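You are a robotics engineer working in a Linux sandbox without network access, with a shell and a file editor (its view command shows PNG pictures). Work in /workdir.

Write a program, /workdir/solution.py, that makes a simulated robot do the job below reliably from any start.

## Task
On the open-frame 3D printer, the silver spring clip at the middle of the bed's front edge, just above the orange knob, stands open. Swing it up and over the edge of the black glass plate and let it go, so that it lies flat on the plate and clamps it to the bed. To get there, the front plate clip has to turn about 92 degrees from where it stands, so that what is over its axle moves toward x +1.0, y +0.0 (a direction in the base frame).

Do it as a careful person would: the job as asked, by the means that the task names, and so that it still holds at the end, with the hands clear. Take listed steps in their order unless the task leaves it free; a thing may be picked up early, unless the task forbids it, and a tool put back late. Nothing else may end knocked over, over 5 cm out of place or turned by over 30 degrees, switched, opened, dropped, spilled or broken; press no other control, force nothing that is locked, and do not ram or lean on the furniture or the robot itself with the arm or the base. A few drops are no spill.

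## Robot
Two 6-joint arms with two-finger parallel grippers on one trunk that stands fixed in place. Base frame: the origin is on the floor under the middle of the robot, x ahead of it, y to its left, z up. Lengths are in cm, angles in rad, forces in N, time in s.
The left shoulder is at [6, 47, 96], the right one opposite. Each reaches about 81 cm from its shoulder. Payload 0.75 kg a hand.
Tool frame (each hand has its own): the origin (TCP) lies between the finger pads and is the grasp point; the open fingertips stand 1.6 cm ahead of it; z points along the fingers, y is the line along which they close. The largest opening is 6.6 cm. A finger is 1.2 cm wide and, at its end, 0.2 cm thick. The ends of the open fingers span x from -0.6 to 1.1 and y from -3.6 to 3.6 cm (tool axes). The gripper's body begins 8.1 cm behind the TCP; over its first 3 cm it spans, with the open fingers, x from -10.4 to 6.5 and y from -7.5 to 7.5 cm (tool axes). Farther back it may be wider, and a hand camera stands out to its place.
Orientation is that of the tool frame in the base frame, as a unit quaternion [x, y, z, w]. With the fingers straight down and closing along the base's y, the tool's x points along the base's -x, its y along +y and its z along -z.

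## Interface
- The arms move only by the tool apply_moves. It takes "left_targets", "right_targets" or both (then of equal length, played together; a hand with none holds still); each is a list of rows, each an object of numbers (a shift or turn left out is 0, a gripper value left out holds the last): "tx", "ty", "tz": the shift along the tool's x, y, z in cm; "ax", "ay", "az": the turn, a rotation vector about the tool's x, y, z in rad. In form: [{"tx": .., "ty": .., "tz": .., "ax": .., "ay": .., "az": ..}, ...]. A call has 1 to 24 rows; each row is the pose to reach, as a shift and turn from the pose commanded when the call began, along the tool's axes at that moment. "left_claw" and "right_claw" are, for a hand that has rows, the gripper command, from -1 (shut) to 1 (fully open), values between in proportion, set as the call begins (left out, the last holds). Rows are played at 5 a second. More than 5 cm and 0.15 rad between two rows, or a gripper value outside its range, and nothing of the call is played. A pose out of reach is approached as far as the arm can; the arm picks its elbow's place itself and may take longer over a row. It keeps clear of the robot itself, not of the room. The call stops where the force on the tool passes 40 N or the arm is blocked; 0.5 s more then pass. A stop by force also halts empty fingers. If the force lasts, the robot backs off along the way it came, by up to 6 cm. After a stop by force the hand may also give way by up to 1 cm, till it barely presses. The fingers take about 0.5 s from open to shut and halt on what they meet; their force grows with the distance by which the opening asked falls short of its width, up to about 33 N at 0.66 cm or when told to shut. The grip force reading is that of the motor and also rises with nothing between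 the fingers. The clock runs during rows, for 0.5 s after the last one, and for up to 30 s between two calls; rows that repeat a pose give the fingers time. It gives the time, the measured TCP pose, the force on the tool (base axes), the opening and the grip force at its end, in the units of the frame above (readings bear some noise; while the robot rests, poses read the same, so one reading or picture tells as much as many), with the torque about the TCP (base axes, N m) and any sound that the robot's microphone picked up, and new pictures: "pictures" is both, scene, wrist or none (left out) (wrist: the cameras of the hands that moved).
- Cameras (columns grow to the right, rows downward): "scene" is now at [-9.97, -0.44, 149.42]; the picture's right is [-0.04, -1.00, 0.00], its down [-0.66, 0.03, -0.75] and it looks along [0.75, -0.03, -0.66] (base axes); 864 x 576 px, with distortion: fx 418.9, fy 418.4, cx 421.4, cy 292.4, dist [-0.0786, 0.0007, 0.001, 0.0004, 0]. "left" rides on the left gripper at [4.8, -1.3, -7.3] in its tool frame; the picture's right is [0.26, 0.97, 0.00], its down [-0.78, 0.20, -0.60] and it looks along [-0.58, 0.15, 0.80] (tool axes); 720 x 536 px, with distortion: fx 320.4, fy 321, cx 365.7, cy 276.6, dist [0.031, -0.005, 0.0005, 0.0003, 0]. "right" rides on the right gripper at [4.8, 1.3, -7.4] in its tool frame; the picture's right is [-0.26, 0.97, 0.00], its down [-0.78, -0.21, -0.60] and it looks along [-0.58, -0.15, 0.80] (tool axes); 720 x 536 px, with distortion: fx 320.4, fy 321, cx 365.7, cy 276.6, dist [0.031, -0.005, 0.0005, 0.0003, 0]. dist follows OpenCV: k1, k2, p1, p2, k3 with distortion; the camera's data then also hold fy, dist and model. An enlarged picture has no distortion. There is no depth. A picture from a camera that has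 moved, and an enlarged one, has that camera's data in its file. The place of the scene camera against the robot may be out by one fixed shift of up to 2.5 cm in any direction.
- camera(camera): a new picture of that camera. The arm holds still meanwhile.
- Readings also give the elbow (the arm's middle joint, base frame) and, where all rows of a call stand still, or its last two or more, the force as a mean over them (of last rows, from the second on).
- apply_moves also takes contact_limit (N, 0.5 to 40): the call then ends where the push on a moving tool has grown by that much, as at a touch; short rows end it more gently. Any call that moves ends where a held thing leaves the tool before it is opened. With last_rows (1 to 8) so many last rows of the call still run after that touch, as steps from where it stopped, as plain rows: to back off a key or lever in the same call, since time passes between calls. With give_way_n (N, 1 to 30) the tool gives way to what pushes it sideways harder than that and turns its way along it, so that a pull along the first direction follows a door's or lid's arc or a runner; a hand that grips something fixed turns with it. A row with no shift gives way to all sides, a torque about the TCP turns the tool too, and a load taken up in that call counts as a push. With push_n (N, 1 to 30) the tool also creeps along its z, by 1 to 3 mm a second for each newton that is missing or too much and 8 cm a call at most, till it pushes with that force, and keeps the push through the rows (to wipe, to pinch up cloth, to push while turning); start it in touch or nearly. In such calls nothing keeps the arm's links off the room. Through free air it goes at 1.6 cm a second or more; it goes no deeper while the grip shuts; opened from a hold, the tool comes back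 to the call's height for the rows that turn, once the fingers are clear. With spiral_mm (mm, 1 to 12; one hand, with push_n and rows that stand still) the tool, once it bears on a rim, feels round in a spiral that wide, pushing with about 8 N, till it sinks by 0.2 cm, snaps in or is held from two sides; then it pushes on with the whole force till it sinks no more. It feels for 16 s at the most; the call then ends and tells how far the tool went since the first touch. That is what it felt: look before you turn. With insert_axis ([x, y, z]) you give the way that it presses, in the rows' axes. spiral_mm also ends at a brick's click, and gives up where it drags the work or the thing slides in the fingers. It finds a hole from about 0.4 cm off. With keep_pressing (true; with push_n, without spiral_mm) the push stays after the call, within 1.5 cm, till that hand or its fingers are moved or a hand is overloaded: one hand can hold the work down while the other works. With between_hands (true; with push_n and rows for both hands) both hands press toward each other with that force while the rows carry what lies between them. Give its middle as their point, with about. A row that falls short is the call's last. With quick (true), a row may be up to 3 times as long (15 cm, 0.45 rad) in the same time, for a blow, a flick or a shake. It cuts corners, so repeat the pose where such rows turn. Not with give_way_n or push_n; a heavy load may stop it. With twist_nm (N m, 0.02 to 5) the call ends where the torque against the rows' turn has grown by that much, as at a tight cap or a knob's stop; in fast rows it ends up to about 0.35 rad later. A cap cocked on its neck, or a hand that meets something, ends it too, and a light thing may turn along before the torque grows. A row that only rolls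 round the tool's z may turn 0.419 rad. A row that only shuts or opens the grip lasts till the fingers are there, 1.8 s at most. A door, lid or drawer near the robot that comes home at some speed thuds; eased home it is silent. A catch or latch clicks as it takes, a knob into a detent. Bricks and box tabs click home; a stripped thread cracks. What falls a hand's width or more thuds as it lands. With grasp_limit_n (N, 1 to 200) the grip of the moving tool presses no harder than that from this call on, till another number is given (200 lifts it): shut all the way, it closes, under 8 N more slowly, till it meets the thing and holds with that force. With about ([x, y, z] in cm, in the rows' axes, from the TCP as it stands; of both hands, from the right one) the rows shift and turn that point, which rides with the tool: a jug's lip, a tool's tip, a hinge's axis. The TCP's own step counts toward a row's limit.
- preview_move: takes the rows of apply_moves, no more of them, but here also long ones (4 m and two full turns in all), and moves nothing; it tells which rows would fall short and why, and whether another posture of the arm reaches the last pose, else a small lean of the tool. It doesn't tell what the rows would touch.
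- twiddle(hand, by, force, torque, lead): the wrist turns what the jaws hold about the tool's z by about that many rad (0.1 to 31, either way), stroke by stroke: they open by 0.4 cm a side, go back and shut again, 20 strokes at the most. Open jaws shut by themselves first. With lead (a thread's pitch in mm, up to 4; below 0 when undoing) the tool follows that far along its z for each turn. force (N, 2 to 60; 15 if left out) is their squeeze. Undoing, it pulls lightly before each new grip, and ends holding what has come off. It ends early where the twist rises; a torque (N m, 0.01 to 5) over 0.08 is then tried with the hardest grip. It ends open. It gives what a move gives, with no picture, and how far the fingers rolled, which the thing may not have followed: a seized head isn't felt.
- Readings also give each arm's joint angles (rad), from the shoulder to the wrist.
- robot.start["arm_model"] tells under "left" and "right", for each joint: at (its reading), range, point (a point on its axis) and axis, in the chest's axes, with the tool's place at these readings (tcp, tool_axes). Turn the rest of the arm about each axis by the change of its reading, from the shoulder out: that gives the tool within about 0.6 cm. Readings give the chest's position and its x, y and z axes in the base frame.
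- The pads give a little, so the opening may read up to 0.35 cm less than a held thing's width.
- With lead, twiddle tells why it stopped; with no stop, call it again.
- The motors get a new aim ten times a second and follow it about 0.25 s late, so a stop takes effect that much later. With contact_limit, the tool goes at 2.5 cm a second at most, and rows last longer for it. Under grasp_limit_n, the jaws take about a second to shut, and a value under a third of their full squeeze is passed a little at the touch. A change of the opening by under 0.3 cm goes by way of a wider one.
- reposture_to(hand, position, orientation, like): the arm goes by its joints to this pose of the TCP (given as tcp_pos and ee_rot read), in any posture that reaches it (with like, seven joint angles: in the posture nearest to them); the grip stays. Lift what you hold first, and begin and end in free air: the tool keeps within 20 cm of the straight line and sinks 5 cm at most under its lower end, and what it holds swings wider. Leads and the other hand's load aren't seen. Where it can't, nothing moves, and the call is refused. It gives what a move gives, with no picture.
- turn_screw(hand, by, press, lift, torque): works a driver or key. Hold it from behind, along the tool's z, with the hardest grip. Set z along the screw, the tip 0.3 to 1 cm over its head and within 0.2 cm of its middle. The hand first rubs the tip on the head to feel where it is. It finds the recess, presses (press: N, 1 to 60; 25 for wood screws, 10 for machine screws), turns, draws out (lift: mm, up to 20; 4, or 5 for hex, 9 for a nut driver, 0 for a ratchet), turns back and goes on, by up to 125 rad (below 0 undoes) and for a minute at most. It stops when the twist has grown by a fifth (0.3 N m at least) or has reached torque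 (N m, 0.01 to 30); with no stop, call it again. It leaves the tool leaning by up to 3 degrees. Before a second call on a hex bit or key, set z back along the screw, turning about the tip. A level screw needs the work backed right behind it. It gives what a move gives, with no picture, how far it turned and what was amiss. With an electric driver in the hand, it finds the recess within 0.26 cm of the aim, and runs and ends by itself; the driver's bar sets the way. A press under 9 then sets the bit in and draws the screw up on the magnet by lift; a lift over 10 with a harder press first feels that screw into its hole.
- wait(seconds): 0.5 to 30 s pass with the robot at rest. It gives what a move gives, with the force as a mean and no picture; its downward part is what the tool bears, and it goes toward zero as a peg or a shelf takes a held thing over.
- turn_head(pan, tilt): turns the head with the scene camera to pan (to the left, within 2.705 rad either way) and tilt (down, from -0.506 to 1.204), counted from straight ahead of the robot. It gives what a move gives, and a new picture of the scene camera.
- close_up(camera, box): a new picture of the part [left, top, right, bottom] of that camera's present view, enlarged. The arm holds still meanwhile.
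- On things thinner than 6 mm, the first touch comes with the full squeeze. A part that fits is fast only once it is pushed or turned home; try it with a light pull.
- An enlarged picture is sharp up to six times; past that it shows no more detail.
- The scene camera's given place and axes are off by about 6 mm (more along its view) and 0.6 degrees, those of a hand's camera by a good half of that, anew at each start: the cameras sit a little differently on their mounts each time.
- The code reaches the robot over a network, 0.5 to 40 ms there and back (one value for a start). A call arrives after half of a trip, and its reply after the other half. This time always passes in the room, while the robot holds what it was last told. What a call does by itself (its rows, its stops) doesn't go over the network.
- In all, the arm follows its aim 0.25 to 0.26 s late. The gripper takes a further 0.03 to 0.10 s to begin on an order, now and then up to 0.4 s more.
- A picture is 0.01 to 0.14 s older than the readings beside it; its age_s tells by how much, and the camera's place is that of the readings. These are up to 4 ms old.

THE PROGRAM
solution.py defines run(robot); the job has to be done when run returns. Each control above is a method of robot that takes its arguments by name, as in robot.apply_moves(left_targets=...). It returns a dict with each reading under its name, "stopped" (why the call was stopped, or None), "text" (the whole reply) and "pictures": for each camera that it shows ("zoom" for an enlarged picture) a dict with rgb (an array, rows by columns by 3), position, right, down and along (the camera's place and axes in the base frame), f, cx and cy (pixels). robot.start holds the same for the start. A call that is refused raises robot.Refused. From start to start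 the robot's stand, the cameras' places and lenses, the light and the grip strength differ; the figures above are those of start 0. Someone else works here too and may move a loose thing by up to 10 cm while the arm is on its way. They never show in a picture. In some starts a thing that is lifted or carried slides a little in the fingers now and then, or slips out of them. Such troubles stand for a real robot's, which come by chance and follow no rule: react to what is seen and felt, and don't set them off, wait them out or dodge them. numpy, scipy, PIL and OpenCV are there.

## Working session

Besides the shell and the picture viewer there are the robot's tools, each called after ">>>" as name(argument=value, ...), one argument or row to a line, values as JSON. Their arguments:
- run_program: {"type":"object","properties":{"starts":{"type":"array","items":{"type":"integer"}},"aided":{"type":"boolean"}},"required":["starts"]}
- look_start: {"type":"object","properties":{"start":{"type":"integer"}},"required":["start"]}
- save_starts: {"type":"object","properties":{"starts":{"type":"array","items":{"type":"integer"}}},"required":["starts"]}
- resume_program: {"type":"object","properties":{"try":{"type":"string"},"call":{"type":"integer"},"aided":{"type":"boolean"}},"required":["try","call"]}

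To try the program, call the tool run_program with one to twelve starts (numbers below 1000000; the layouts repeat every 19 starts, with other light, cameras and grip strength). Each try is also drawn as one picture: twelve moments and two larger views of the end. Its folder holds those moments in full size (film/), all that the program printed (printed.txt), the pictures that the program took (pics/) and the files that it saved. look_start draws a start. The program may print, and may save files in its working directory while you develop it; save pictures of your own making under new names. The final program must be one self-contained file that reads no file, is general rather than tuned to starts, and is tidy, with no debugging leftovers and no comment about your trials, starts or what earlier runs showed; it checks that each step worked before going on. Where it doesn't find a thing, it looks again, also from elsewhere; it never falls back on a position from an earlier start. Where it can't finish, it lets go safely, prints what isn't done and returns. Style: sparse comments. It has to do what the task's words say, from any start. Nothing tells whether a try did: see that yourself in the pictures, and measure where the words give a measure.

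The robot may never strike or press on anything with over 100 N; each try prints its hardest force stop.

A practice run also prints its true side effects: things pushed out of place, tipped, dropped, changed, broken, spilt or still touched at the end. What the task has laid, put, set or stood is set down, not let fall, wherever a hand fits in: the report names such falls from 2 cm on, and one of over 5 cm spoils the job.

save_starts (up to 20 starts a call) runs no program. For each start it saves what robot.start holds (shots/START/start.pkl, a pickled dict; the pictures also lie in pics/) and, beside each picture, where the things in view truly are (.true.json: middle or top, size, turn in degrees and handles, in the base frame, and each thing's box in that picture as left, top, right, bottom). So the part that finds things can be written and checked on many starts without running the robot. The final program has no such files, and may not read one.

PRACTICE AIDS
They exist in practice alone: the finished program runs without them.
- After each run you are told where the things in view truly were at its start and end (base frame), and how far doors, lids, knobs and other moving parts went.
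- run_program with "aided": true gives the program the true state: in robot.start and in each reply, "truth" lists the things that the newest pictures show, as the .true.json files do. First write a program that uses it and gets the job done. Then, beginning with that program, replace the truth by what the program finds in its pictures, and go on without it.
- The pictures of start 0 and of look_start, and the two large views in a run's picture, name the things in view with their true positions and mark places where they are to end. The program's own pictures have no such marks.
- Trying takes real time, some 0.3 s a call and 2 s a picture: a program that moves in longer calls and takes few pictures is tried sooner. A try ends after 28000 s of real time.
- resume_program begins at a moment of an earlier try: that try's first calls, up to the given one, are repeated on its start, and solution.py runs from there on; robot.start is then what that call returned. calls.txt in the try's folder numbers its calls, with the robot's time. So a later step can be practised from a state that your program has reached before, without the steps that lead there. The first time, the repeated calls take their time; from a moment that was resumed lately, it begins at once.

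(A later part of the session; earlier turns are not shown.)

```bash
cd /workdir && cp core.py solution.py && (python3 -m pyflakes solution.py 2>&1 | head -5); awk 'length>100{print FILENAME": "FNR}' solution.py; wc -l solution.py; grep -nE 'open\(|pickle|truth|_p\(' solution.py; sed -n 1,50p solution.py; sed -n '/^def fit_clip/,/^def see_fingers/p' solution.py
```

```text
python3.13: No module named pyflakes
530 solution.py
"""Closes the printer's front plate clip with the shut fingertips of the left hand.

An edge model of the clip, the knob and the plate is fitted to the pictures. The fingertips are
located in the same hand camera, so the push is steered by sight, not by the arm's readings.
"""
from collections import namedtuple

import cv2
import numpy as np
from scipy.ndimage import gaussian_filter1d, map_coordinates
from scipy.spatial.transform import Rotation

# Clip frame: origin in the middle of the axle, axes like the base's. Lengths in cm.
# The clip's angle is in degrees above the plate.
KNOB = np.array([0.3, -0.6, -3.6])
PUSH_POINT = np.array([0.65, 0.0, 0.35])
OPEN, FLAT = 92.0, 7.0
STROKE = 23.0

# Places of the fingertips in the clip frame; each attempt has its own spot for finding them.
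FINGER_SPOTS = np.array([(-24, 8, 12), (-21, 9, 10), (-26, 12, 14), (-22, 13, 12)])
LOOKOUT = np.array([-9, 2, 7])
CHECKPOINT = np.array([-6, 1, 8])
PARK = np.array([-18, 12, 13])

# Base frame.
SHOULDER = np.array([6, 47, 96])
ASIDE = np.array([23, 23, 118])
LIFT = np.array([-0.3, 0, 3.5])

# Tool frame.
TIP = np.array([0.51, 0.0, 1.6])
GAP_OPEN, GAP_SHUT = 6.81, -0.26

# How far a camera's given axes may be off (rad), and the enlarged parts of the hand's view.
HEAD_TILT, HAND_TILT = 0.015, 0.06
FINGER_BOX = [190, 110, 550, 378]
WORK_BOX = [190, 0, 570, 283]
WIDE_BOX = [110, 0, 650, 402]

# slide: how far the bed has run back from the knob, which sits on the printer's frame.
Clip = namedtuple("Clip", "axle axes angle slide")


class Trouble(Exception):
    """A step did not work."""


# ---------------------------------------------------------------- shapes

def fit_clip(view, guess, tilt, fingers):
    """Refines a guess. Returns a score, 0 where the picture disagrees, and the clip."""
    knob = guess.axle + guess.axes @ KNOB

    def varied(x):
        axes = turn(x[:3]) @ guess.axes
        return Clip(knob + x[3:6] - axes @ KNOB, axes, guess.angle + x[6], guess.slide + x[7])

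    def shape(x):
        return {name: view.to_camera(p) for name, p in printer_parts(varied(x)).items()}

    shift = 0.03 * np.linalg.norm(knob - view.position)
    x, evidence = align(shape, lambda parts: printer_edges(view, parts, fingers),
                        [tilt] * 3 + [shift] * 3 + [7, 0.2], (40, 10, 4))
    evidence["clip"] = np.concatenate([evidence.get(name, []) for name in ("leaf", "tab")])
    checked = [evidence.get(name, []) for name in ("clip", "knob", "rim", "grid")]
    support = [e.mean() if len(e) >= 5 else 0 for e in checked]
    convincing = min(support) > 0.5 and np.mean(support) > 0.7
    return (sum(support) + support[0] if convincing else 0), varied(x)


def see_clip(view, tilt, known=None, fingers=()):
    """The clip as it best fits the picture, tried from the last sighting and from orange blobs."""
    last = known or Clip(None, np.eye(3), OPEN, 0.0)
    knobs = [view.to_base(place) for _, place in orange_knobs(view, 5) if 4 < place[2] < 130]
    axles = [knob - last.axes @ (KNOB - [last.slide, 0, 0]) for knob in knobs]
    if known:
        axles = [known.axle] + sorted(axles, key=lambda axle: np.linalg.norm(axle - known.axle))
    best, best_score = None, 0
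    for axle in axles[:3]:
        for angle in np.linspace(OPEN, 0, 6):
            score, clip = fit_clip(view, last._replace(axle=axle, angle=angle), tilt, fingers)
            score -= min(0.015 * abs(clip.angle - last.angle), 0.15)
            if score > best_score and -10 < clip.angle < 105:
                best, best_score = clip, score
    return best


def see_fingers(opened, shut):
```

>>> run_program(
  starts=[207,208,209,210,211,212,213],
)

```text
start 207: the program ran to its end; ended at 32 s after 27 calls; force stops 0; side effects: none; picture: runs/012_start207/film.png
truly, at the start (base frame, cm): front plate clip middle [46.8, 4.1, 101.9], turned to 92.0 degrees (shut -4.0, open 100.0); enclosed printer door middle [39.1, -49.0, 114.7], turned to 0.0 degrees (shut 0.0, open 115.0); enclosed printer stop key middle [39.1, -62.6, 98.7], slid to -0.0 (shut 0.0, open 0.2); enclosed printer lamp key middle [39.1, -57.8, 98.7], slid to -0.0 (shut 0.0, open 0.2); enclosed printer print key middle [39.1, -53.0, 98.7], slid to -0.0 (shut 0.0, open 0.2); front chamber bed knob middle [47.5, -51.0, 115.6], turned to -0.0 degrees (shut 0.0, open 720.0); bed belt knob middle [47.3, 3.5, 98.6], turned to 0.0 degrees (shut 0.0, open 720.0); front inner levelling wheel middle [51.1, 12.4, 99.2], turned to 0.0 degrees (shut 0.0, open 720.0); square lead plug middle [47.0, -73.0, 97.5], turned 0.0 degrees; enclosed printer gantry middle [53.0, -54.1, 127.5], slid to -0.0 (shut -4.5, open 3.5); front outer levelling wheel middle [51.1, -4.0, 99.2], turned to 0.0 degrees (shut 0.0, open 720.0); enclosed printer bed middle [55.5, -51.1, 118.4], slid to 0.0 (shut -3.0, open 13.5); enclosed print head middle [52.9, -49.5, 128.1], slid to 0.0 (shut -8.0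, open 5.0); glass build plate middle [59.3, 4.2, 102.0], turned -90.0 degrees; printer bed middle [59.4, 4.1, 101.5], slid to 10.0 (shut -10.0, open 11.0); laptop enter key middle [50.3, 31.1, 93.5], slid to -0.0 (shut 0.0, open 0.2)
truly, at the end (base frame, cm): front plate clip middle [47.1, 4.1, 102.5], turned to -1.5 degrees (shut -4.0, open 100.0); enclosed printer door middle [39.1, -49.0, 114.7], turned to 0.0 degrees (shut 0.0, open 115.0); enclosed printer stop key middle [39.1, -62.6, 98.7], slid to -0.0 (shut 0.0, open 0.2); enclosed printer lamp key middle [39.1, -57.8, 98.7], slid to -0.0 (shut 0.0, open 0.2); enclosed printer print key middle [39.1, -53.0, 98.7], slid to -0.0 (shut 0.0, open 0.2); front chamber bed knob middle [47.5, -51.0, 115.6], turned to -0.0 degrees (shut 0.0, open 720.0); front inner levelling wheel middle [51.1, 12.4, 99.2], turned to -0.0 degrees (shut 0.0, open 720.0); bed belt knob middle [47.3, 3.5, 98.6], turned to -0.0 degrees (shut 0.0, open 720.0); enclosed printer gantry middle [53.0, -54.1, 127.5], slid to -0.0 (shut -4.5, open 3.5); enclosed printer bed middle [55.5, -51.1, 118.4], slid to 0.0 (shut -3.0, open 13.5); enclosed print head middle [52.9, -49.5, 128.1], slid to 0.0 (shut -8.0, open 5.0); front outer levelling wheel middle [51.1, -4.0, 99.2], turned to -0.0 degrees (shut 0.0, open 720.0); laptop enter key middle [50.3, 31.1, 93.5], slid to -0.0 (shut 0.0, open 0.2); glass build plate middle [59.3, 4.2, 102.0], turned -90.0 degrees; printer bed middle [59.4, 4.1, 101.5], slid to 10.0 (shut -10.0, open 11.0); printer lead plug middle [54.9, 27.0, 92.8], turned 2.0 degrees
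truly, parts that move: front plate clip turns from -4 (shut) to 100 (open) degrees: 92 at the start, -1.5 to 92 on the way, -1.5 at the end; enclosed printer door turns from 0 (shut) to 115 (open) degrees: 0 at the start, 0 to 0 on the way, 0 at the end; enclosed printer stop key slides from 0 (shut) to 2 (open) mm: -0 at the start, -0 to -0 on the way, -0 at the end; enclosed printer lamp key slides from 0 (shut) to 2 (open) mm: -0 at the start, -0 to -0 on the way, -0 at the end; enclosed printer print key slides from 0 (shut) to 2 (open) mm: -0 at the start, -0 to -0 on the way, -0 at the end; front chamber bed knob turns from 0 (shut) to 720 (open) degrees: -0 at the start, -0 to -0 on the way, -0 at the end; bed belt knob turns from 0 (shut) to 720 (open) degrees: 0 at the start, 0 to 0 on the way, -0 at the end; front inner levelling wheel turns from 0 (shut) to 720 (open) degrees: 0 at the start, 0 to 0 on the way, -0 at the end
Done: the clip lies flat on the plate and the hand is clear.

start 208: the program ran to its end; ended at 36 s after 31 calls; force stops 0; side effects: none; picture: runs/012_start208/film.png
truly, at the start (base frame, cm): front plate clip middle [46.8, 4.1, 101.9], turned to 92.0 degrees (shut -4.0, open 100.0); bed belt knob middle [47.3, 3.5, 98.6], turned to 0.0 degrees (shut 0.0, open 720.0); front outer levelling wheel middle [51.1, -4.0, 99.2], turned to 0.0 degrees (shut 0.0, open 720.0); front inner levelling wheel middle [51.1, 12.4, 99.2], turned to 0.0 degrees (shut 0.0, open 720.0); printer stop key middle [56.7, -14.8, 95.4], slid to -0.0 (shut 0.0, open 0.2); printer mode dial middle [57.5, -17.5, 96.4], turned to 0.0 degrees (shut -80.0, open 80.0); glass build plate middle [59.3, 4.2, 102.0], turned -90.0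 degrees; laptop enter key middle [50.3, 31.1, 93.5], slid to -0.0 (shut 0.0, open 0.2); printer go key middle [56.7, -20.2, 95.4], slid to -0.0 (shut 0.0, open 0.2); printer bed middle [59.4, 4.1, 101.5], slid to 10.0 (shut -10.0, open 11.0); printer lead plug middle [54.9, 26.9, 92.8], turned 2.0 degrees; enclosed printer door middle [39.1, -49.1, 114.7], turned to 0.0 degrees (shut 0.0, open 115.0); laptop power key middle [55.5, 30.9, 93.5], slid to -0.0 (shut 0.0, open 0.2); laptop p key middle [52.1, 36.1, 93.5], slid to -0.0 (shut 0.0, open 0.2); print head middle [65.5, 2.2, 106.9], slid to 0.0 (shut -11.5, open 8.5); printer tool drawer middle [62.4, -0.9, 94.1], slid to 0.0 (shut 0.0, open 9.5)
truly, at the end (base frame, cm): front plate clip middle [47.1, 4.1, 102.5], turned to -1.5 degrees (shut -4.0, open 100.0); front inner levelling wheel middle [51.1, 12.4, 99.2], turned to 0.0 degrees (shut 0.0, open 720.0); bed belt knob middle [47.3, 3.5, 98.6], turned to 0.0 degrees (shut 0.0, open 720.0); front outer levelling wheel middle [51.1, -4.0, 99.2], turned to 0.0 degrees (shut 0.0, open 720.0); laptop enter key middle [50.3, 31.1, 93.5], slid to -0.0 (shut 0.0, open 0.2); printer stop key middle [56.7, -14.8, 95.4], slid to -0.0 (shut 0.0, open 0.2); glass build plate middle [59.3, 4.2, 102.0], turned -90.0 degrees; printer bed middle [59.4, 4.1, 101.5], slid to 9.99 (shut -10.0, open 11.0); printer mode dial middle [57.5, -17.5, 96.4], turned to -0.0 degrees (shut -80.0, open 80.0); printer go key middle [56.7, -20.2, 95.4], slid to -0.0 (shut 0.0, open 0.2); printer lead plug middle [54.9, 26.9, 92.8], turned 2.0 degrees; laptop power key middle [55.5, 30.9, 93.5], slid to -0.0 (shut 0.0, open 0.2); laptop p key middle [52.1, 36.1, 93.5], slid to -0.0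 (shut 0.0, open 0.2); enclosed printer door middle [39.1, -49.1, 114.7], turned to 0.0 degrees (shut 0.0, open 115.0); print head middle [65.5, 2.2, 106.9], slid to 0.0 (shut -11.5, open 8.5); laptop middle [47.2, 43.1, 92.8], turned -88.0 degrees
truly, parts that move: front plate clip turns from -4 (shut) to 100 (open) degrees: 92 at the start, -1.5 to 92 on the way, -1.5 at the end; bed belt knob turns from 0 (shut) to 720 (open) degrees: 0 at the start, 0 to 0 on the way, 0 at the end; front outer levelling wheel turns from 0 (shut) to 720 (open) degrees: 0 at the start, 0 to 0 on the way, 0 at the end; front inner levelling wheel turns from 0 (shut) to 720 (open) degrees: 0 at the start, 0 to 0 on the way, 0 at the end; printer stop key slides from 0 (shut) to 2 (open) mm: -0 at the start, -0 to -0 on the way, -0 at the end; printer mode dial turns from -80 (shut) to 80 (open) degrees: 0 at the start, 0 to 0 on the way, -0 at the end; laptop enter key slides from 0 (shut) to 2 (open) mm: -0 at the start, -0 to -0 on the way, -0 at the end; printer go key slides from 0 (shut) to 2 (open) mm: -0 at the start, -0 to -0 on the way, -0 at the end
Done: the clip lies flat on the plate and the hand is clear.

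start 209: the program ran to its end; ended at 35 s after 29 calls; force stops 0; side effects: none; picture: runs/012_start209/film.png
truly, at the start (base frame, cm): front plate clip middle [51.8, 4.1, 101.9], turned to 92.0 degrees (shut -4.0, open 100.0); enclosed printer door middle [44.1, -49.0, 114.7], turned to 0.0 degrees (shut 0.0, open 115.0); front chamber bed knob middle [52.5, -51.0, 115.6], turned to -0.0 degrees (shut 0.0, open 720.0); enclosed printer print key middle [44.1, -53.0, 98.7], slid to -0.0 (shut 0.0, open 0.2); enclosed printer lamp key middle [44.1, -57.8, 98.7], slid to -0.0 (shut 0.0, open 0.2); enclosed printer stop key middle [44.1, -62.6, 98.7], slid to -0.0 (shut 0.0, open 0.2); enclosed print head middle [57.9, -49.5, 128.1], slid to 0.0 (shut -8.0, open 5.0); enclosed printer bed middle [60.5, -51.1, 118.4], slid to 0.0 (shut -3.0, open 13.5); enclosed printer gantry middle [58.0, -54.1, 127.5], slid to -0.0 (shut -4.5, open 3.5); bed belt knob middle [52.3, 3.5, 98.6], turned to 0.0 degrees (shut 0.0, open 720.0); rear inner chamber bed knob middle [63.5, -43.0, 115.6], turned to -0.0 degrees (shut 0.0, open 720.0); enclosed printer middle [65.3, -48.3, 111.8], turned -90.0 degrees; front inner levelling wheel middle [56.1, 12.4, 99.2], turned to 0.0 degrees (shut 0.0, open 720.0); front outer levelling wheel middle [56.1, -4.0, 99.2], turned to 0.0 degrees (shut 0.0, open 720.0); clear hood middle [57.5, -45.6, 138.7], turned -90.0 degrees; cable sleeve middle [60.9, -40.4, 137.8]
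truly, at the end (base frame, cm): front plate clip middle [52.1, 4.1, 102.5], turned to -1.5 degrees (shut -4.0, open 100.0); enclosed printer door middle [44.1, -49.0, 114.7], turned to 0.0 degrees (shut 0.0, open 115.0); front chamber bed knob middle [52.5, -51.0, 115.6], turned to -0.0 degrees (shut 0.0, open 720.0); enclosed printer print key middle [44.1, -53.0, 98.7], slid to -0.0 (shut 0.0, open 0.2); enclosed printer lamp key middle [44.1, -57.8, 98.7], slid to -0.0 (shut 0.0, open 0.2); enclosed printer stop key middle [44.1, -62.6, 98.7], slid to -0.0 (shut 0.0, open 0.2); front inner levelling wheel middle [56.1, 12.4, 99.2], turned to -0.0 degrees (shut 0.0, open 720.0); bed belt knob middle [52.3, 3.5, 98.6], turned to -0.0 degrees (shut 0.0, open 720.0); enclosed print head middle [57.9, -49.5, 128.1], slid to 0.0 (shut -8.0, open 5.0); enclosed printer bed middle [60.5, -51.1, 118.4], slid to 0.0 (shut -3.0, open 13.5); enclosed printer gantry middle [58.0, -54.1, 127.5], slid to -0.0 (shut -4.5, open 3.5); rear inner chamber bed knob middle [63.5, -43.0, 115.6], turned to -0.0 degrees (shut 0.0, open 720.0); enclosed printer middle [65.3, -48.3, 111.8], turned -90.0 degrees; front outer levelling wheel middle [56.1, -4.0, 99.2], turned to -0.0 degrees (shut 0.0, open 720.0); laptop enter key middle [55.3, 31.1, 93.5], slid to -0.0 (shut 0.0, open 0.2); glass build plate middle [64.3, 4.2, 102.0], turned -90.0 degrees
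truly, parts that move: front plate clip turns from -4 (shut) to 100 (open) degrees: 92 at the start, -1.5 to 92 on the way, -1.5 at the end; enclosed printer door turns from 0 (shut) to 115 (open) degrees: 0 at the start, 0 to 0 on the way, 0 at the end; front chamber bed knob turns from 0 (shut) to 720 (open) degrees: -0 at the start, -0 to -0 on the way, -0 at the end; enclosed printer print key slides from 0 (shut) to 2 (open) mm: -0 at the start, -0 to -0 on the way, -0 at the end; enclosed printer lamp key slides from 0 (shut) to 2 (open) mm: -0 at the start, -0 to -0 on the way, -0 at the end; enclosed printer stop key slides from 0 (shut) to 2 (open) mm: -0 at the start, -0 to -0 on the way, -0 at the end; enclosed print head slides from -80 (shut) to 50 (open) mm: 0 at the start, 0 to 0 on the way, 0 at the end; enclosed printer bed slides from -30 (shut) to 135 (open) mm: 0 at the start, 0 to 0 on the way, 0 at the end
Done: the clip lies flat on the plate and the hand is clear.

start 210: the program ran to its end; ended at 35 s after 29 calls; force stops 0; side effects: none; picture: runs/012_start210/film.png
truly, at the start (base frame, cm): front plate clip middle [56.8, 4.1, 101.9], turned to 92.0 degrees (shut -4.0, open 100.0); bed belt knob middle [57.3, 3.5, 98.6], turned to 0.0 degrees (shut 0.0, open 720.0); front outer levelling wheel middle [61.1, -4.0, 99.2], turned to 0.0 degrees (shut 0.0, open 720.0); front inner levelling wheel middle [61.1, 12.4, 99.2], turned to 0.0 degrees (shut 0.0, open 720.0); enclosed printer door middle [49.1, -49.0, 114.7], turned to 0.0 degrees (shut 0.0, open 115.0)
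truly, at the end (base frame, cm): front plate clip middle [57.1, 4.1, 102.5], turned to -1.5 degrees (shut -4.0, open 100.0); front inner levelling wheel middle [61.1, 12.4, 99.2], turned to 0.0 degrees (shut 0.0, open 720.0); bed belt knob middle [57.3, 3.5, 98.6], turned to 0.0 degrees (shut 0.0, open 720.0); front outer levelling wheel middle [61.1, -4.0, 99.2], turned to 0.0 degrees (shut 0.0, open 720.0); laptop enter key middle [60.3, 31.1, 93.5], slid to -0.0 (shut 0.0, open 0.2); glass build plate middle [69.3, 4.2, 102.0], turned -90.0 degrees; printer bed middle [69.4, 4.1, 101.5], slid to 10.0 (shut -10.0, open 11.0); printer lead plug middle [64.9, 27.0, 92.8], turned 2.0 degrees; laptop power key middle [65.5, 30.9, 93.5], slid to -0.0 (shut 0.0, open 0.2); laptop p key middle [62.1, 36.2, 93.5], slid to -0.0 (shut 0.0, open 0.2); print head middle [75.5, 2.2, 106.9], slid to 0.0 (shut -11.5, open 8.5); laptop middle [57.2, 43.1, 92.8], turned -88.0 degrees; filament tube middle [79.6, 5.3, 116.1]; enclosed printer door middle [49.1, -49.0, 114.7], turned to 0.0 degrees (shut 0.0, open 115.0); printer gantry middle [81.8, 13.7, 108.2], slid to -0.03 (shut -0.6, open 21.5)
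truly, parts that move: front plate clip turns from -4 (shut) to 100 (open) degrees: 92 at the start, -1.5 to 92 on the way, -1.5 at the end; bed belt knob turns from 0 (shut) to 720 (open) degrees: 0 at the start, 0 to 0 on the way, 0 at the end; front outer levelling wheel turns from 0 (shut) to 720 (open) degrees: 0 at the start, 0 to 0 on the way, 0 at the end; front inner levelling wheel turns from 0 (shut) to 720 (open) degrees: 0 at the start, 0 to 0 on the way, 0 at the end; enclosed printer door turns from 0 (shut) to 115 (open) degrees: 0 at the start, 0 to 0 on the way, 0 at the end; laptop enter key slides from 0 (shut) to 2 (open) mm: -0 at the start, -0 to -0 on the way, -0 at the end; printer bed slides from -100 (shut) to 110 (open) mm: 100 at the start, 100 to 100 on the way, 100 at the end; laptop p key slides from 0 (shut) to 2 (open) mm: -0 at the start, -0 to -0 on the way, -0 at the end
Done: the clip lies flat on the plate and the hand is clear.

start 211: the program ran to its end; ended at 33 s after 27 calls; force stops 0; side effects: none; picture: runs/012_start211/film.png
truly, at the start (base frame, cm): front plate clip middle [46.8, 4.1, 101.9], turned to 92.0 degrees (shut -4.0, open 100.0); enclosed printer door middle [39.1, -49.0, 114.7], turned to 0.0 degrees (shut 0.0, open 115.0); enclosed printer stop key middle [39.1, -62.6, 98.7], slid to -0.0 (shut 0.0, open 0.2); enclosed printer lamp key middle [39.1, -57.8, 98.7], slid to -0.0 (shut 0.0, open 0.2); enclosed printer print key middle [39.1, -53.0, 98.7], slid to -0.0 (shut 0.0, open 0.2); front inner levelling wheel middle [51.1, 12.4, 99.2], turned to 0.0 degrees (shut 0.0, open 720.0); front chamber bed knob middle [47.5, -51.0, 115.6], turned to -0.0 degrees (shut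 0.0, open 720.0); bed belt knob middle [47.3, 3.5, 98.6], turned to 0.0 degrees (shut 0.0, open 720.0); laptop enter key middle [50.3, 31.1, 93.5], slid to -0.0 (shut 0.0, open 0.2); enclosed printer gantry middle [53.0, -54.1, 127.5], slid to -0.0 (shut -4.5, open 3.5); front outer levelling wheel middle [51.1, -4.0, 99.2], turned to 0.0 degrees (shut 0.0, open 720.0); glass build plate middle [59.3, 4.2, 102.0], turned -90.0 degrees; printer bed middle [59.4, 4.1, 101.5], slid to 10.0 (shut -10.0, open 11.0); printer lead plug middle [54.9, 27.0, 92.8], turned 2.0 degrees; enclosed printer bed middle [55.5, -51.1, 118.4], slid to 0.0 (shut -3.0, open 13.5); enclosed print head middle [52.9, -49.5, 128.1], slid to 0.0 (shut -8.0, open 5.0)
truly, at the end (base frame, cm): front plate clip middle [47.1, 4.1, 102.5], turned to -1.5 degrees (shut -4.0, open 100.0); enclosed printer door middle [39.1, -49.0, 114.7], turned to 0.0 degrees (shut 0.0, open 115.0); enclosed printer stop key middle [39.1, -62.6, 98.7], slid to -0.0 (shut 0.0, open 0.2); enclosed printer lamp key middle [39.1, -57.8, 98.7], slid to -0.0 (shut 0.0, open 0.2); enclosed printer print key middle [39.1, -53.0, 98.7], slid to -0.0 (shut 0.0, open 0.2); front chamber bed knob middle [47.5, -51.0, 115.6], turned to -0.0 degrees (shut 0.0, open 720.0); front inner levelling wheel middle [51.1, 12.4, 99.2], turned to 0.0 degrees (shut 0.0, open 720.0); bed belt knob middle [47.3, 3.5, 98.6], turned to 0.0 degrees (shut 0.0, open 720.0); enclosed printer gantry middle [53.0, -54.1, 127.5], slid to -0.0 (shut -4.5, open 3.5); enclosed printer bed middle [55.5, -51.1, 118.4], slid to 0.0 (shut -3.0, open 13.5); enclosed print head middle [52.9, -49.5, 128.1], slid to 0.0 (shut -8.0, open 5.0); front outer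 levelling wheel middle [51.1, -4.0, 99.2], turned to 0.0 degrees (shut 0.0, open 720.0); laptop enter key middle [50.3, 31.1, 93.5], slid to -0.0 (shut 0.0, open 0.2); glass build plate middle [59.3, 4.2, 102.0], turned -90.0 degrees; printer bed middle [59.4, 4.1, 101.5], slid to 10.0 (shut -10.0, open 11.0); printer lead plug middle [54.9, 27.0, 92.8], turned 2.0 degrees
truly, parts that move: front plate clip turns from -4 (shut) to 100 (open) degrees: 92 at the start, -1.5 to 92 on the way, -1.5 at the end; enclosed printer door turns from 0 (shut) to 115 (open) degrees: 0 at the start, 0 to 0 on the way, 0 at the end; enclosed printer stop key slides from 0 (shut) to 2 (open) mm: -0 at the start, -0 to -0 on the way, -0 at the end; enclosed printer lamp key slides from 0 (shut) to 2 (open) mm: -0 at the start, -0 to -0 on the way, -0 at the end; enclosed printer print key slides from 0 (shut) to 2 (open) mm: -0 at the start, -0 to -0 on the way, -0 at the end; front inner levelling wheel turns from 0 (shut) to 720 (open) degrees: 0 at the start, 0 to 0 on the way, 0 at the end; front chamber bed knob turns from 0 (shut) to 720 (open) degrees: -0 at the start, -0 to -0 on the way, -0 at the end; bed belt knob turns from 0 (shut) to 720 (open) degrees: 0 at the start, 0 to 0 on the way, 0 at the end
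Done: the clip lies flat on the plate and the hand is clear.

start 212: the program ran to its end; ended at 34 s after 29 calls; force stops 0; side effects: none; picture: runs/012_start212/film.png
truly, at the start (base frame, cm): front plate clip middle [51.8, 4.1, 101.9], turned to 92.0 degrees (shut -4.0, open 100.0); enclosed printer door middle [44.1, -49.0, 114.7], turned to 0.0 degrees (shut 0.0, open 115.0); front chamber bed knob middle [52.5, -51.0, 115.6], turned to -0.0 degrees (shut 0.0, open 720.0); enclosed printer print key middle [44.1, -53.0, 98.7], slid to -0.0 (shut 0.0, open 0.2); enclosed printer lamp key middle [44.1, -57.8, 98.7], slid to -0.0 (shut 0.0, open 0.2); enclosed printer stop key middle [44.1, -62.6, 98.7], slid to -0.0 (shut 0.0, open 0.2); enclosed print head middle [57.9, -49.5, 128.1], slid to 0.0 (shut -8.0, open 5.0); enclosed printer bed middle [60.5, -51.1, 118.4], slid to 0.0 (shut -3.0, open 13.5); enclosed printer gantry middle [58.0, -54.1, 127.5], slid to -0.0 (shut -4.5, open 3.5); front inner levelling wheel middle [56.1, 12.4, 99.2], turned to 0.0 degrees (shut 0.0, open 720.0); bed belt knob middle [52.3, 3.5, 98.6], turned to 0.0 degrees (shut 0.0, open 720.0); enclosed printer middle [65.3, -48.3, 111.8], turned -90.0 degrees; laptop enter key middle [55.3, 31.1, 93.5], slid to -0.0 (shut 0.0, open 0.2); clear hood middle [57.5, -45.6, 138.7], turned -90.0 degrees; front outer levelling wheel middle [56.1, -4.0, 99.2], turned to 0.0 degrees (shut 0.0, open 720.0); cable sleeve middle [60.9, -40.4, 137.8]
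truly, at the end (base frame, cm): front plate clip middle [52.1, 4.1, 102.5], turned to -1.5 degrees (shut -4.0, open 100.0); enclosed printer door middle [44.1, -49.0, 114.7], turned to 0.0 degrees (shut 0.0, open 115.0); front chamber bed knob middle [52.5, -51.0, 115.6], turned to -0.0 degrees (shut 0.0, open 720.0); enclosed printer print key middle [44.1, -53.0, 98.7], slid to -0.0 (shut 0.0, open 0.2); enclosed printer lamp key middle [44.1, -57.8, 98.7], slid to -0.0 (shut 0.0, open 0.2); enclosed printer stop key middle [44.1, -62.6, 98.7], slid to -0.0 (shut 0.0, open 0.2); front inner levelling wheel middle [56.1, 12.4, 99.2], turned to -0.0 degrees (shut 0.0, open 720.0); bed belt knob middle [52.3, 3.5, 98.6], turned to 0.0 degrees (shut 0.0, open 720.0); enclosed print head middle [57.9, -49.5, 128.1], slid to 0.0 (shut -8.0, open 5.0); enclosed printer bed middle [60.5, -51.1, 118.4], slid to 0.0 (shut -3.0, open 13.5); enclosed printer gantry middle [58.0, -54.1, 127.5], slid to -0.0 (shut -4.5, open 3.5); enclosed printer middle [65.3, -48.3, 111.8], turned -90.0 degrees; front outer levelling wheel middle [56.1, -4.0, 99.2], turned to -0.0 degrees (shut 0.0, open 720.0); laptop enter key middle [55.3, 31.1, 93.5], slid to -0.0 (shut 0.0, open 0.2); glass build plate middle [64.3, 4.2, 102.0], turned -90.0 degrees; printer bed middle [64.4, 4.1, 101.5], slid to 10.0 (shut -10.0, open 11.0)
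truly, parts that move: front plate clip turns from -4 (shut) to 100 (open) degrees: 92 at the start, -1.5 to 92 on the way, -1.5 at the end; enclosed printer door turns from 0 (shut) to 115 (open) degrees: 0 at the start, 0 to 0 on the way, 0 at the end; front chamber bed knob turns from 0 (shut) to 720 (open) degrees: -0 at the start, -0 to -0 on the way, -0 at the end; enclosed printer print key slides from 0 (shut) to 2 (open) mm: -0 at the start, -0 to -0 on the way, -0 at the end; enclosed printer lamp key slides from 0 (shut) to 2 (open) mm: -0 at the start, -0 to -0 on the way, -0 at the end; enclosed printer stop key slides from 0 (shut) to 2 (open) mm: -0 at the start, -0 to -0 on the way, -0 at the end; enclosed print head slides from -80 (shut) to 50 (open) mm: 0 at the start, 0 to 0 on the way, 0 at the end; enclosed printer bed slides from -30 (shut) to 135 (open) mm: 0 at the start, 0 to 0 on the way, 0 at the end
Done: the clip lies flat on the plate and the hand is clear.

start 213: the program ran to its end; ended at 35 s after 28 calls; force stops 0; side effects: none; picture: runs/012_start213/film.png
truly, at the start (base frame, cm): front plate clip middle [51.8, 9.1, 101.9], turned to 92.0 degrees (shut -4.0, open 100.0); enclosed printer door middle [44.1, -44.0, 114.7], turned to 0.0 degrees (shut 0.0, open 115.0); enclosed printer print key middle [44.1, -48.0, 98.7], slid to -0.0 (shut 0.0, open 0.2); front chamber bed knob middle [52.5, -46.0, 115.6], turned to -0.0 degrees (shut 0.0, open 720.0); enclosed printer lamp key middle [44.1, -52.8, 98.7], slid to -0.0 (shut 0.0, open 0.2); enclosed printer stop key middle [44.1, -57.6, 98.7], slid to -0.0 (shut 0.0, open 0.2); enclosed printer gantry middle [58.0, -49.1, 127.5], slid to -0.0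 (shut -4.5, open 3.5); enclosed printer bed middle [60.5, -46.1, 118.4], slid to 0.0 (shut -3.0, open 13.5); enclosed printer middle [65.3, -43.3, 111.8], turned -90.0 degrees; rear inner chamber bed knob middle [63.5, -38.0, 115.6], turned to -0.0 degrees (shut 0.0, open 720.0); bed belt knob middle [52.3, 8.5, 98.6], turned to 0.0 degrees (shut 0.0, open 720.0); front inner levelling wheel middle [56.1, 17.4, 99.2], turned to 0.0 degrees (shut 0.0, open 720.0); clear hood middle [57.5, -40.6, 138.7], turned -90.0 degrees; cable sleeve middle [60.9, -35.4, 137.8]; laptop enter key middle [55.3, 36.1, 93.5], slid to -0.0 (shut 0.0, open 0.2); front outer levelling wheel middle [56.1, 1.0, 99.2], turned to 0.0 degrees (shut 0.0, open 720.0)
truly, at the end (base frame, cm): front plate clip middle [52.1, 9.1, 102.5], turned to -1.5 degrees (shut -4.0, open 100.0); enclosed printer door middle [44.1, -44.0, 114.7], turned to 0.0 degrees (shut 0.0, open 115.0); enclosed printer print key middle [44.1, -48.0, 98.7], slid to -0.0 (shut 0.0, open 0.2); front chamber bed knob middle [52.5, -46.0, 115.6], turned to -0.0 degrees (shut 0.0, open 720.0); enclosed printer lamp key middle [44.1, -52.8, 98.7], slid to -0.0 (shut 0.0, open 0.2); enclosed printer stop key middle [44.1, -57.6, 98.7], slid to -0.0 (shut 0.0, open 0.2); front inner levelling wheel middle [56.1, 17.4, 99.2], turned to 0.0 degrees (shut 0.0, open 720.0); bed belt knob middle [52.3, 8.5, 98.6], turned to 0.0 degrees (shut 0.0, open 720.0); enclosed printer gantry middle [58.0, -49.1, 127.5], slid to -0.0 (shut -4.5, open 3.5); enclosed printer bed middle [60.5, -46.1, 118.4], slid to 0.0 (shut -3.0, open 13.5); enclosed printer middle [65.3, -43.3, 111.8], turned -90.0 degrees; rear inner chamber bed knob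 middle [63.5, -38.0, 115.6], turned to -0.0 degrees (shut 0.0, open 720.0); front outer levelling wheel middle [56.1, 1.0, 99.2], turned to 0.0 degrees (shut 0.0, open 720.0); laptop enter key middle [55.3, 36.1, 93.5], slid to -0.0 (shut 0.0, open 0.2); glass build plate middle [64.3, 9.2, 102.0], turned -90.0 degrees; printer bed middle [64.4, 9.1, 101.5], slid to 10.0 (shut -10.0, open 11.0)
truly, parts that move: front plate clip turns from -4 (shut) to 100 (open) degrees: 92 at the start, -1.5 to 92 on the way, -1.5 at the end; enclosed printer door turns from 0 (shut) to 115 (open) degrees: 0 at the start, 0 to 0 on the way, 0 at the end; enclosed printer print key slides from 0 (shut) to 2 (open) mm: -0 at the start, -0 to -0 on the way, -0 at the end; front chamber bed knob turns from 0 (shut) to 720 (open) degrees: -0 at the start, -0 to -0 on the way, -0 at the end; enclosed printer lamp key slides from 0 (shut) to 2 (open) mm: -0 at the start, -0 to -0 on the way, -0 at the end; enclosed printer stop key slides from 0 (shut) to 2 (open) mm: -0 at the start, -0 to -0 on the way, -0 at the end; enclosed printer gantry slides from -45 (shut) to 35 (open) mm: -0 at the start, -0 to -0 on the way, -0 at the end; enclosed printer bed slides from -30 (shut) to 135 (open) mm: 0 at the start, 0 to 0 on the way, 0 at the end
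Done: the clip lies flat on the plate and the hand is clear.
```

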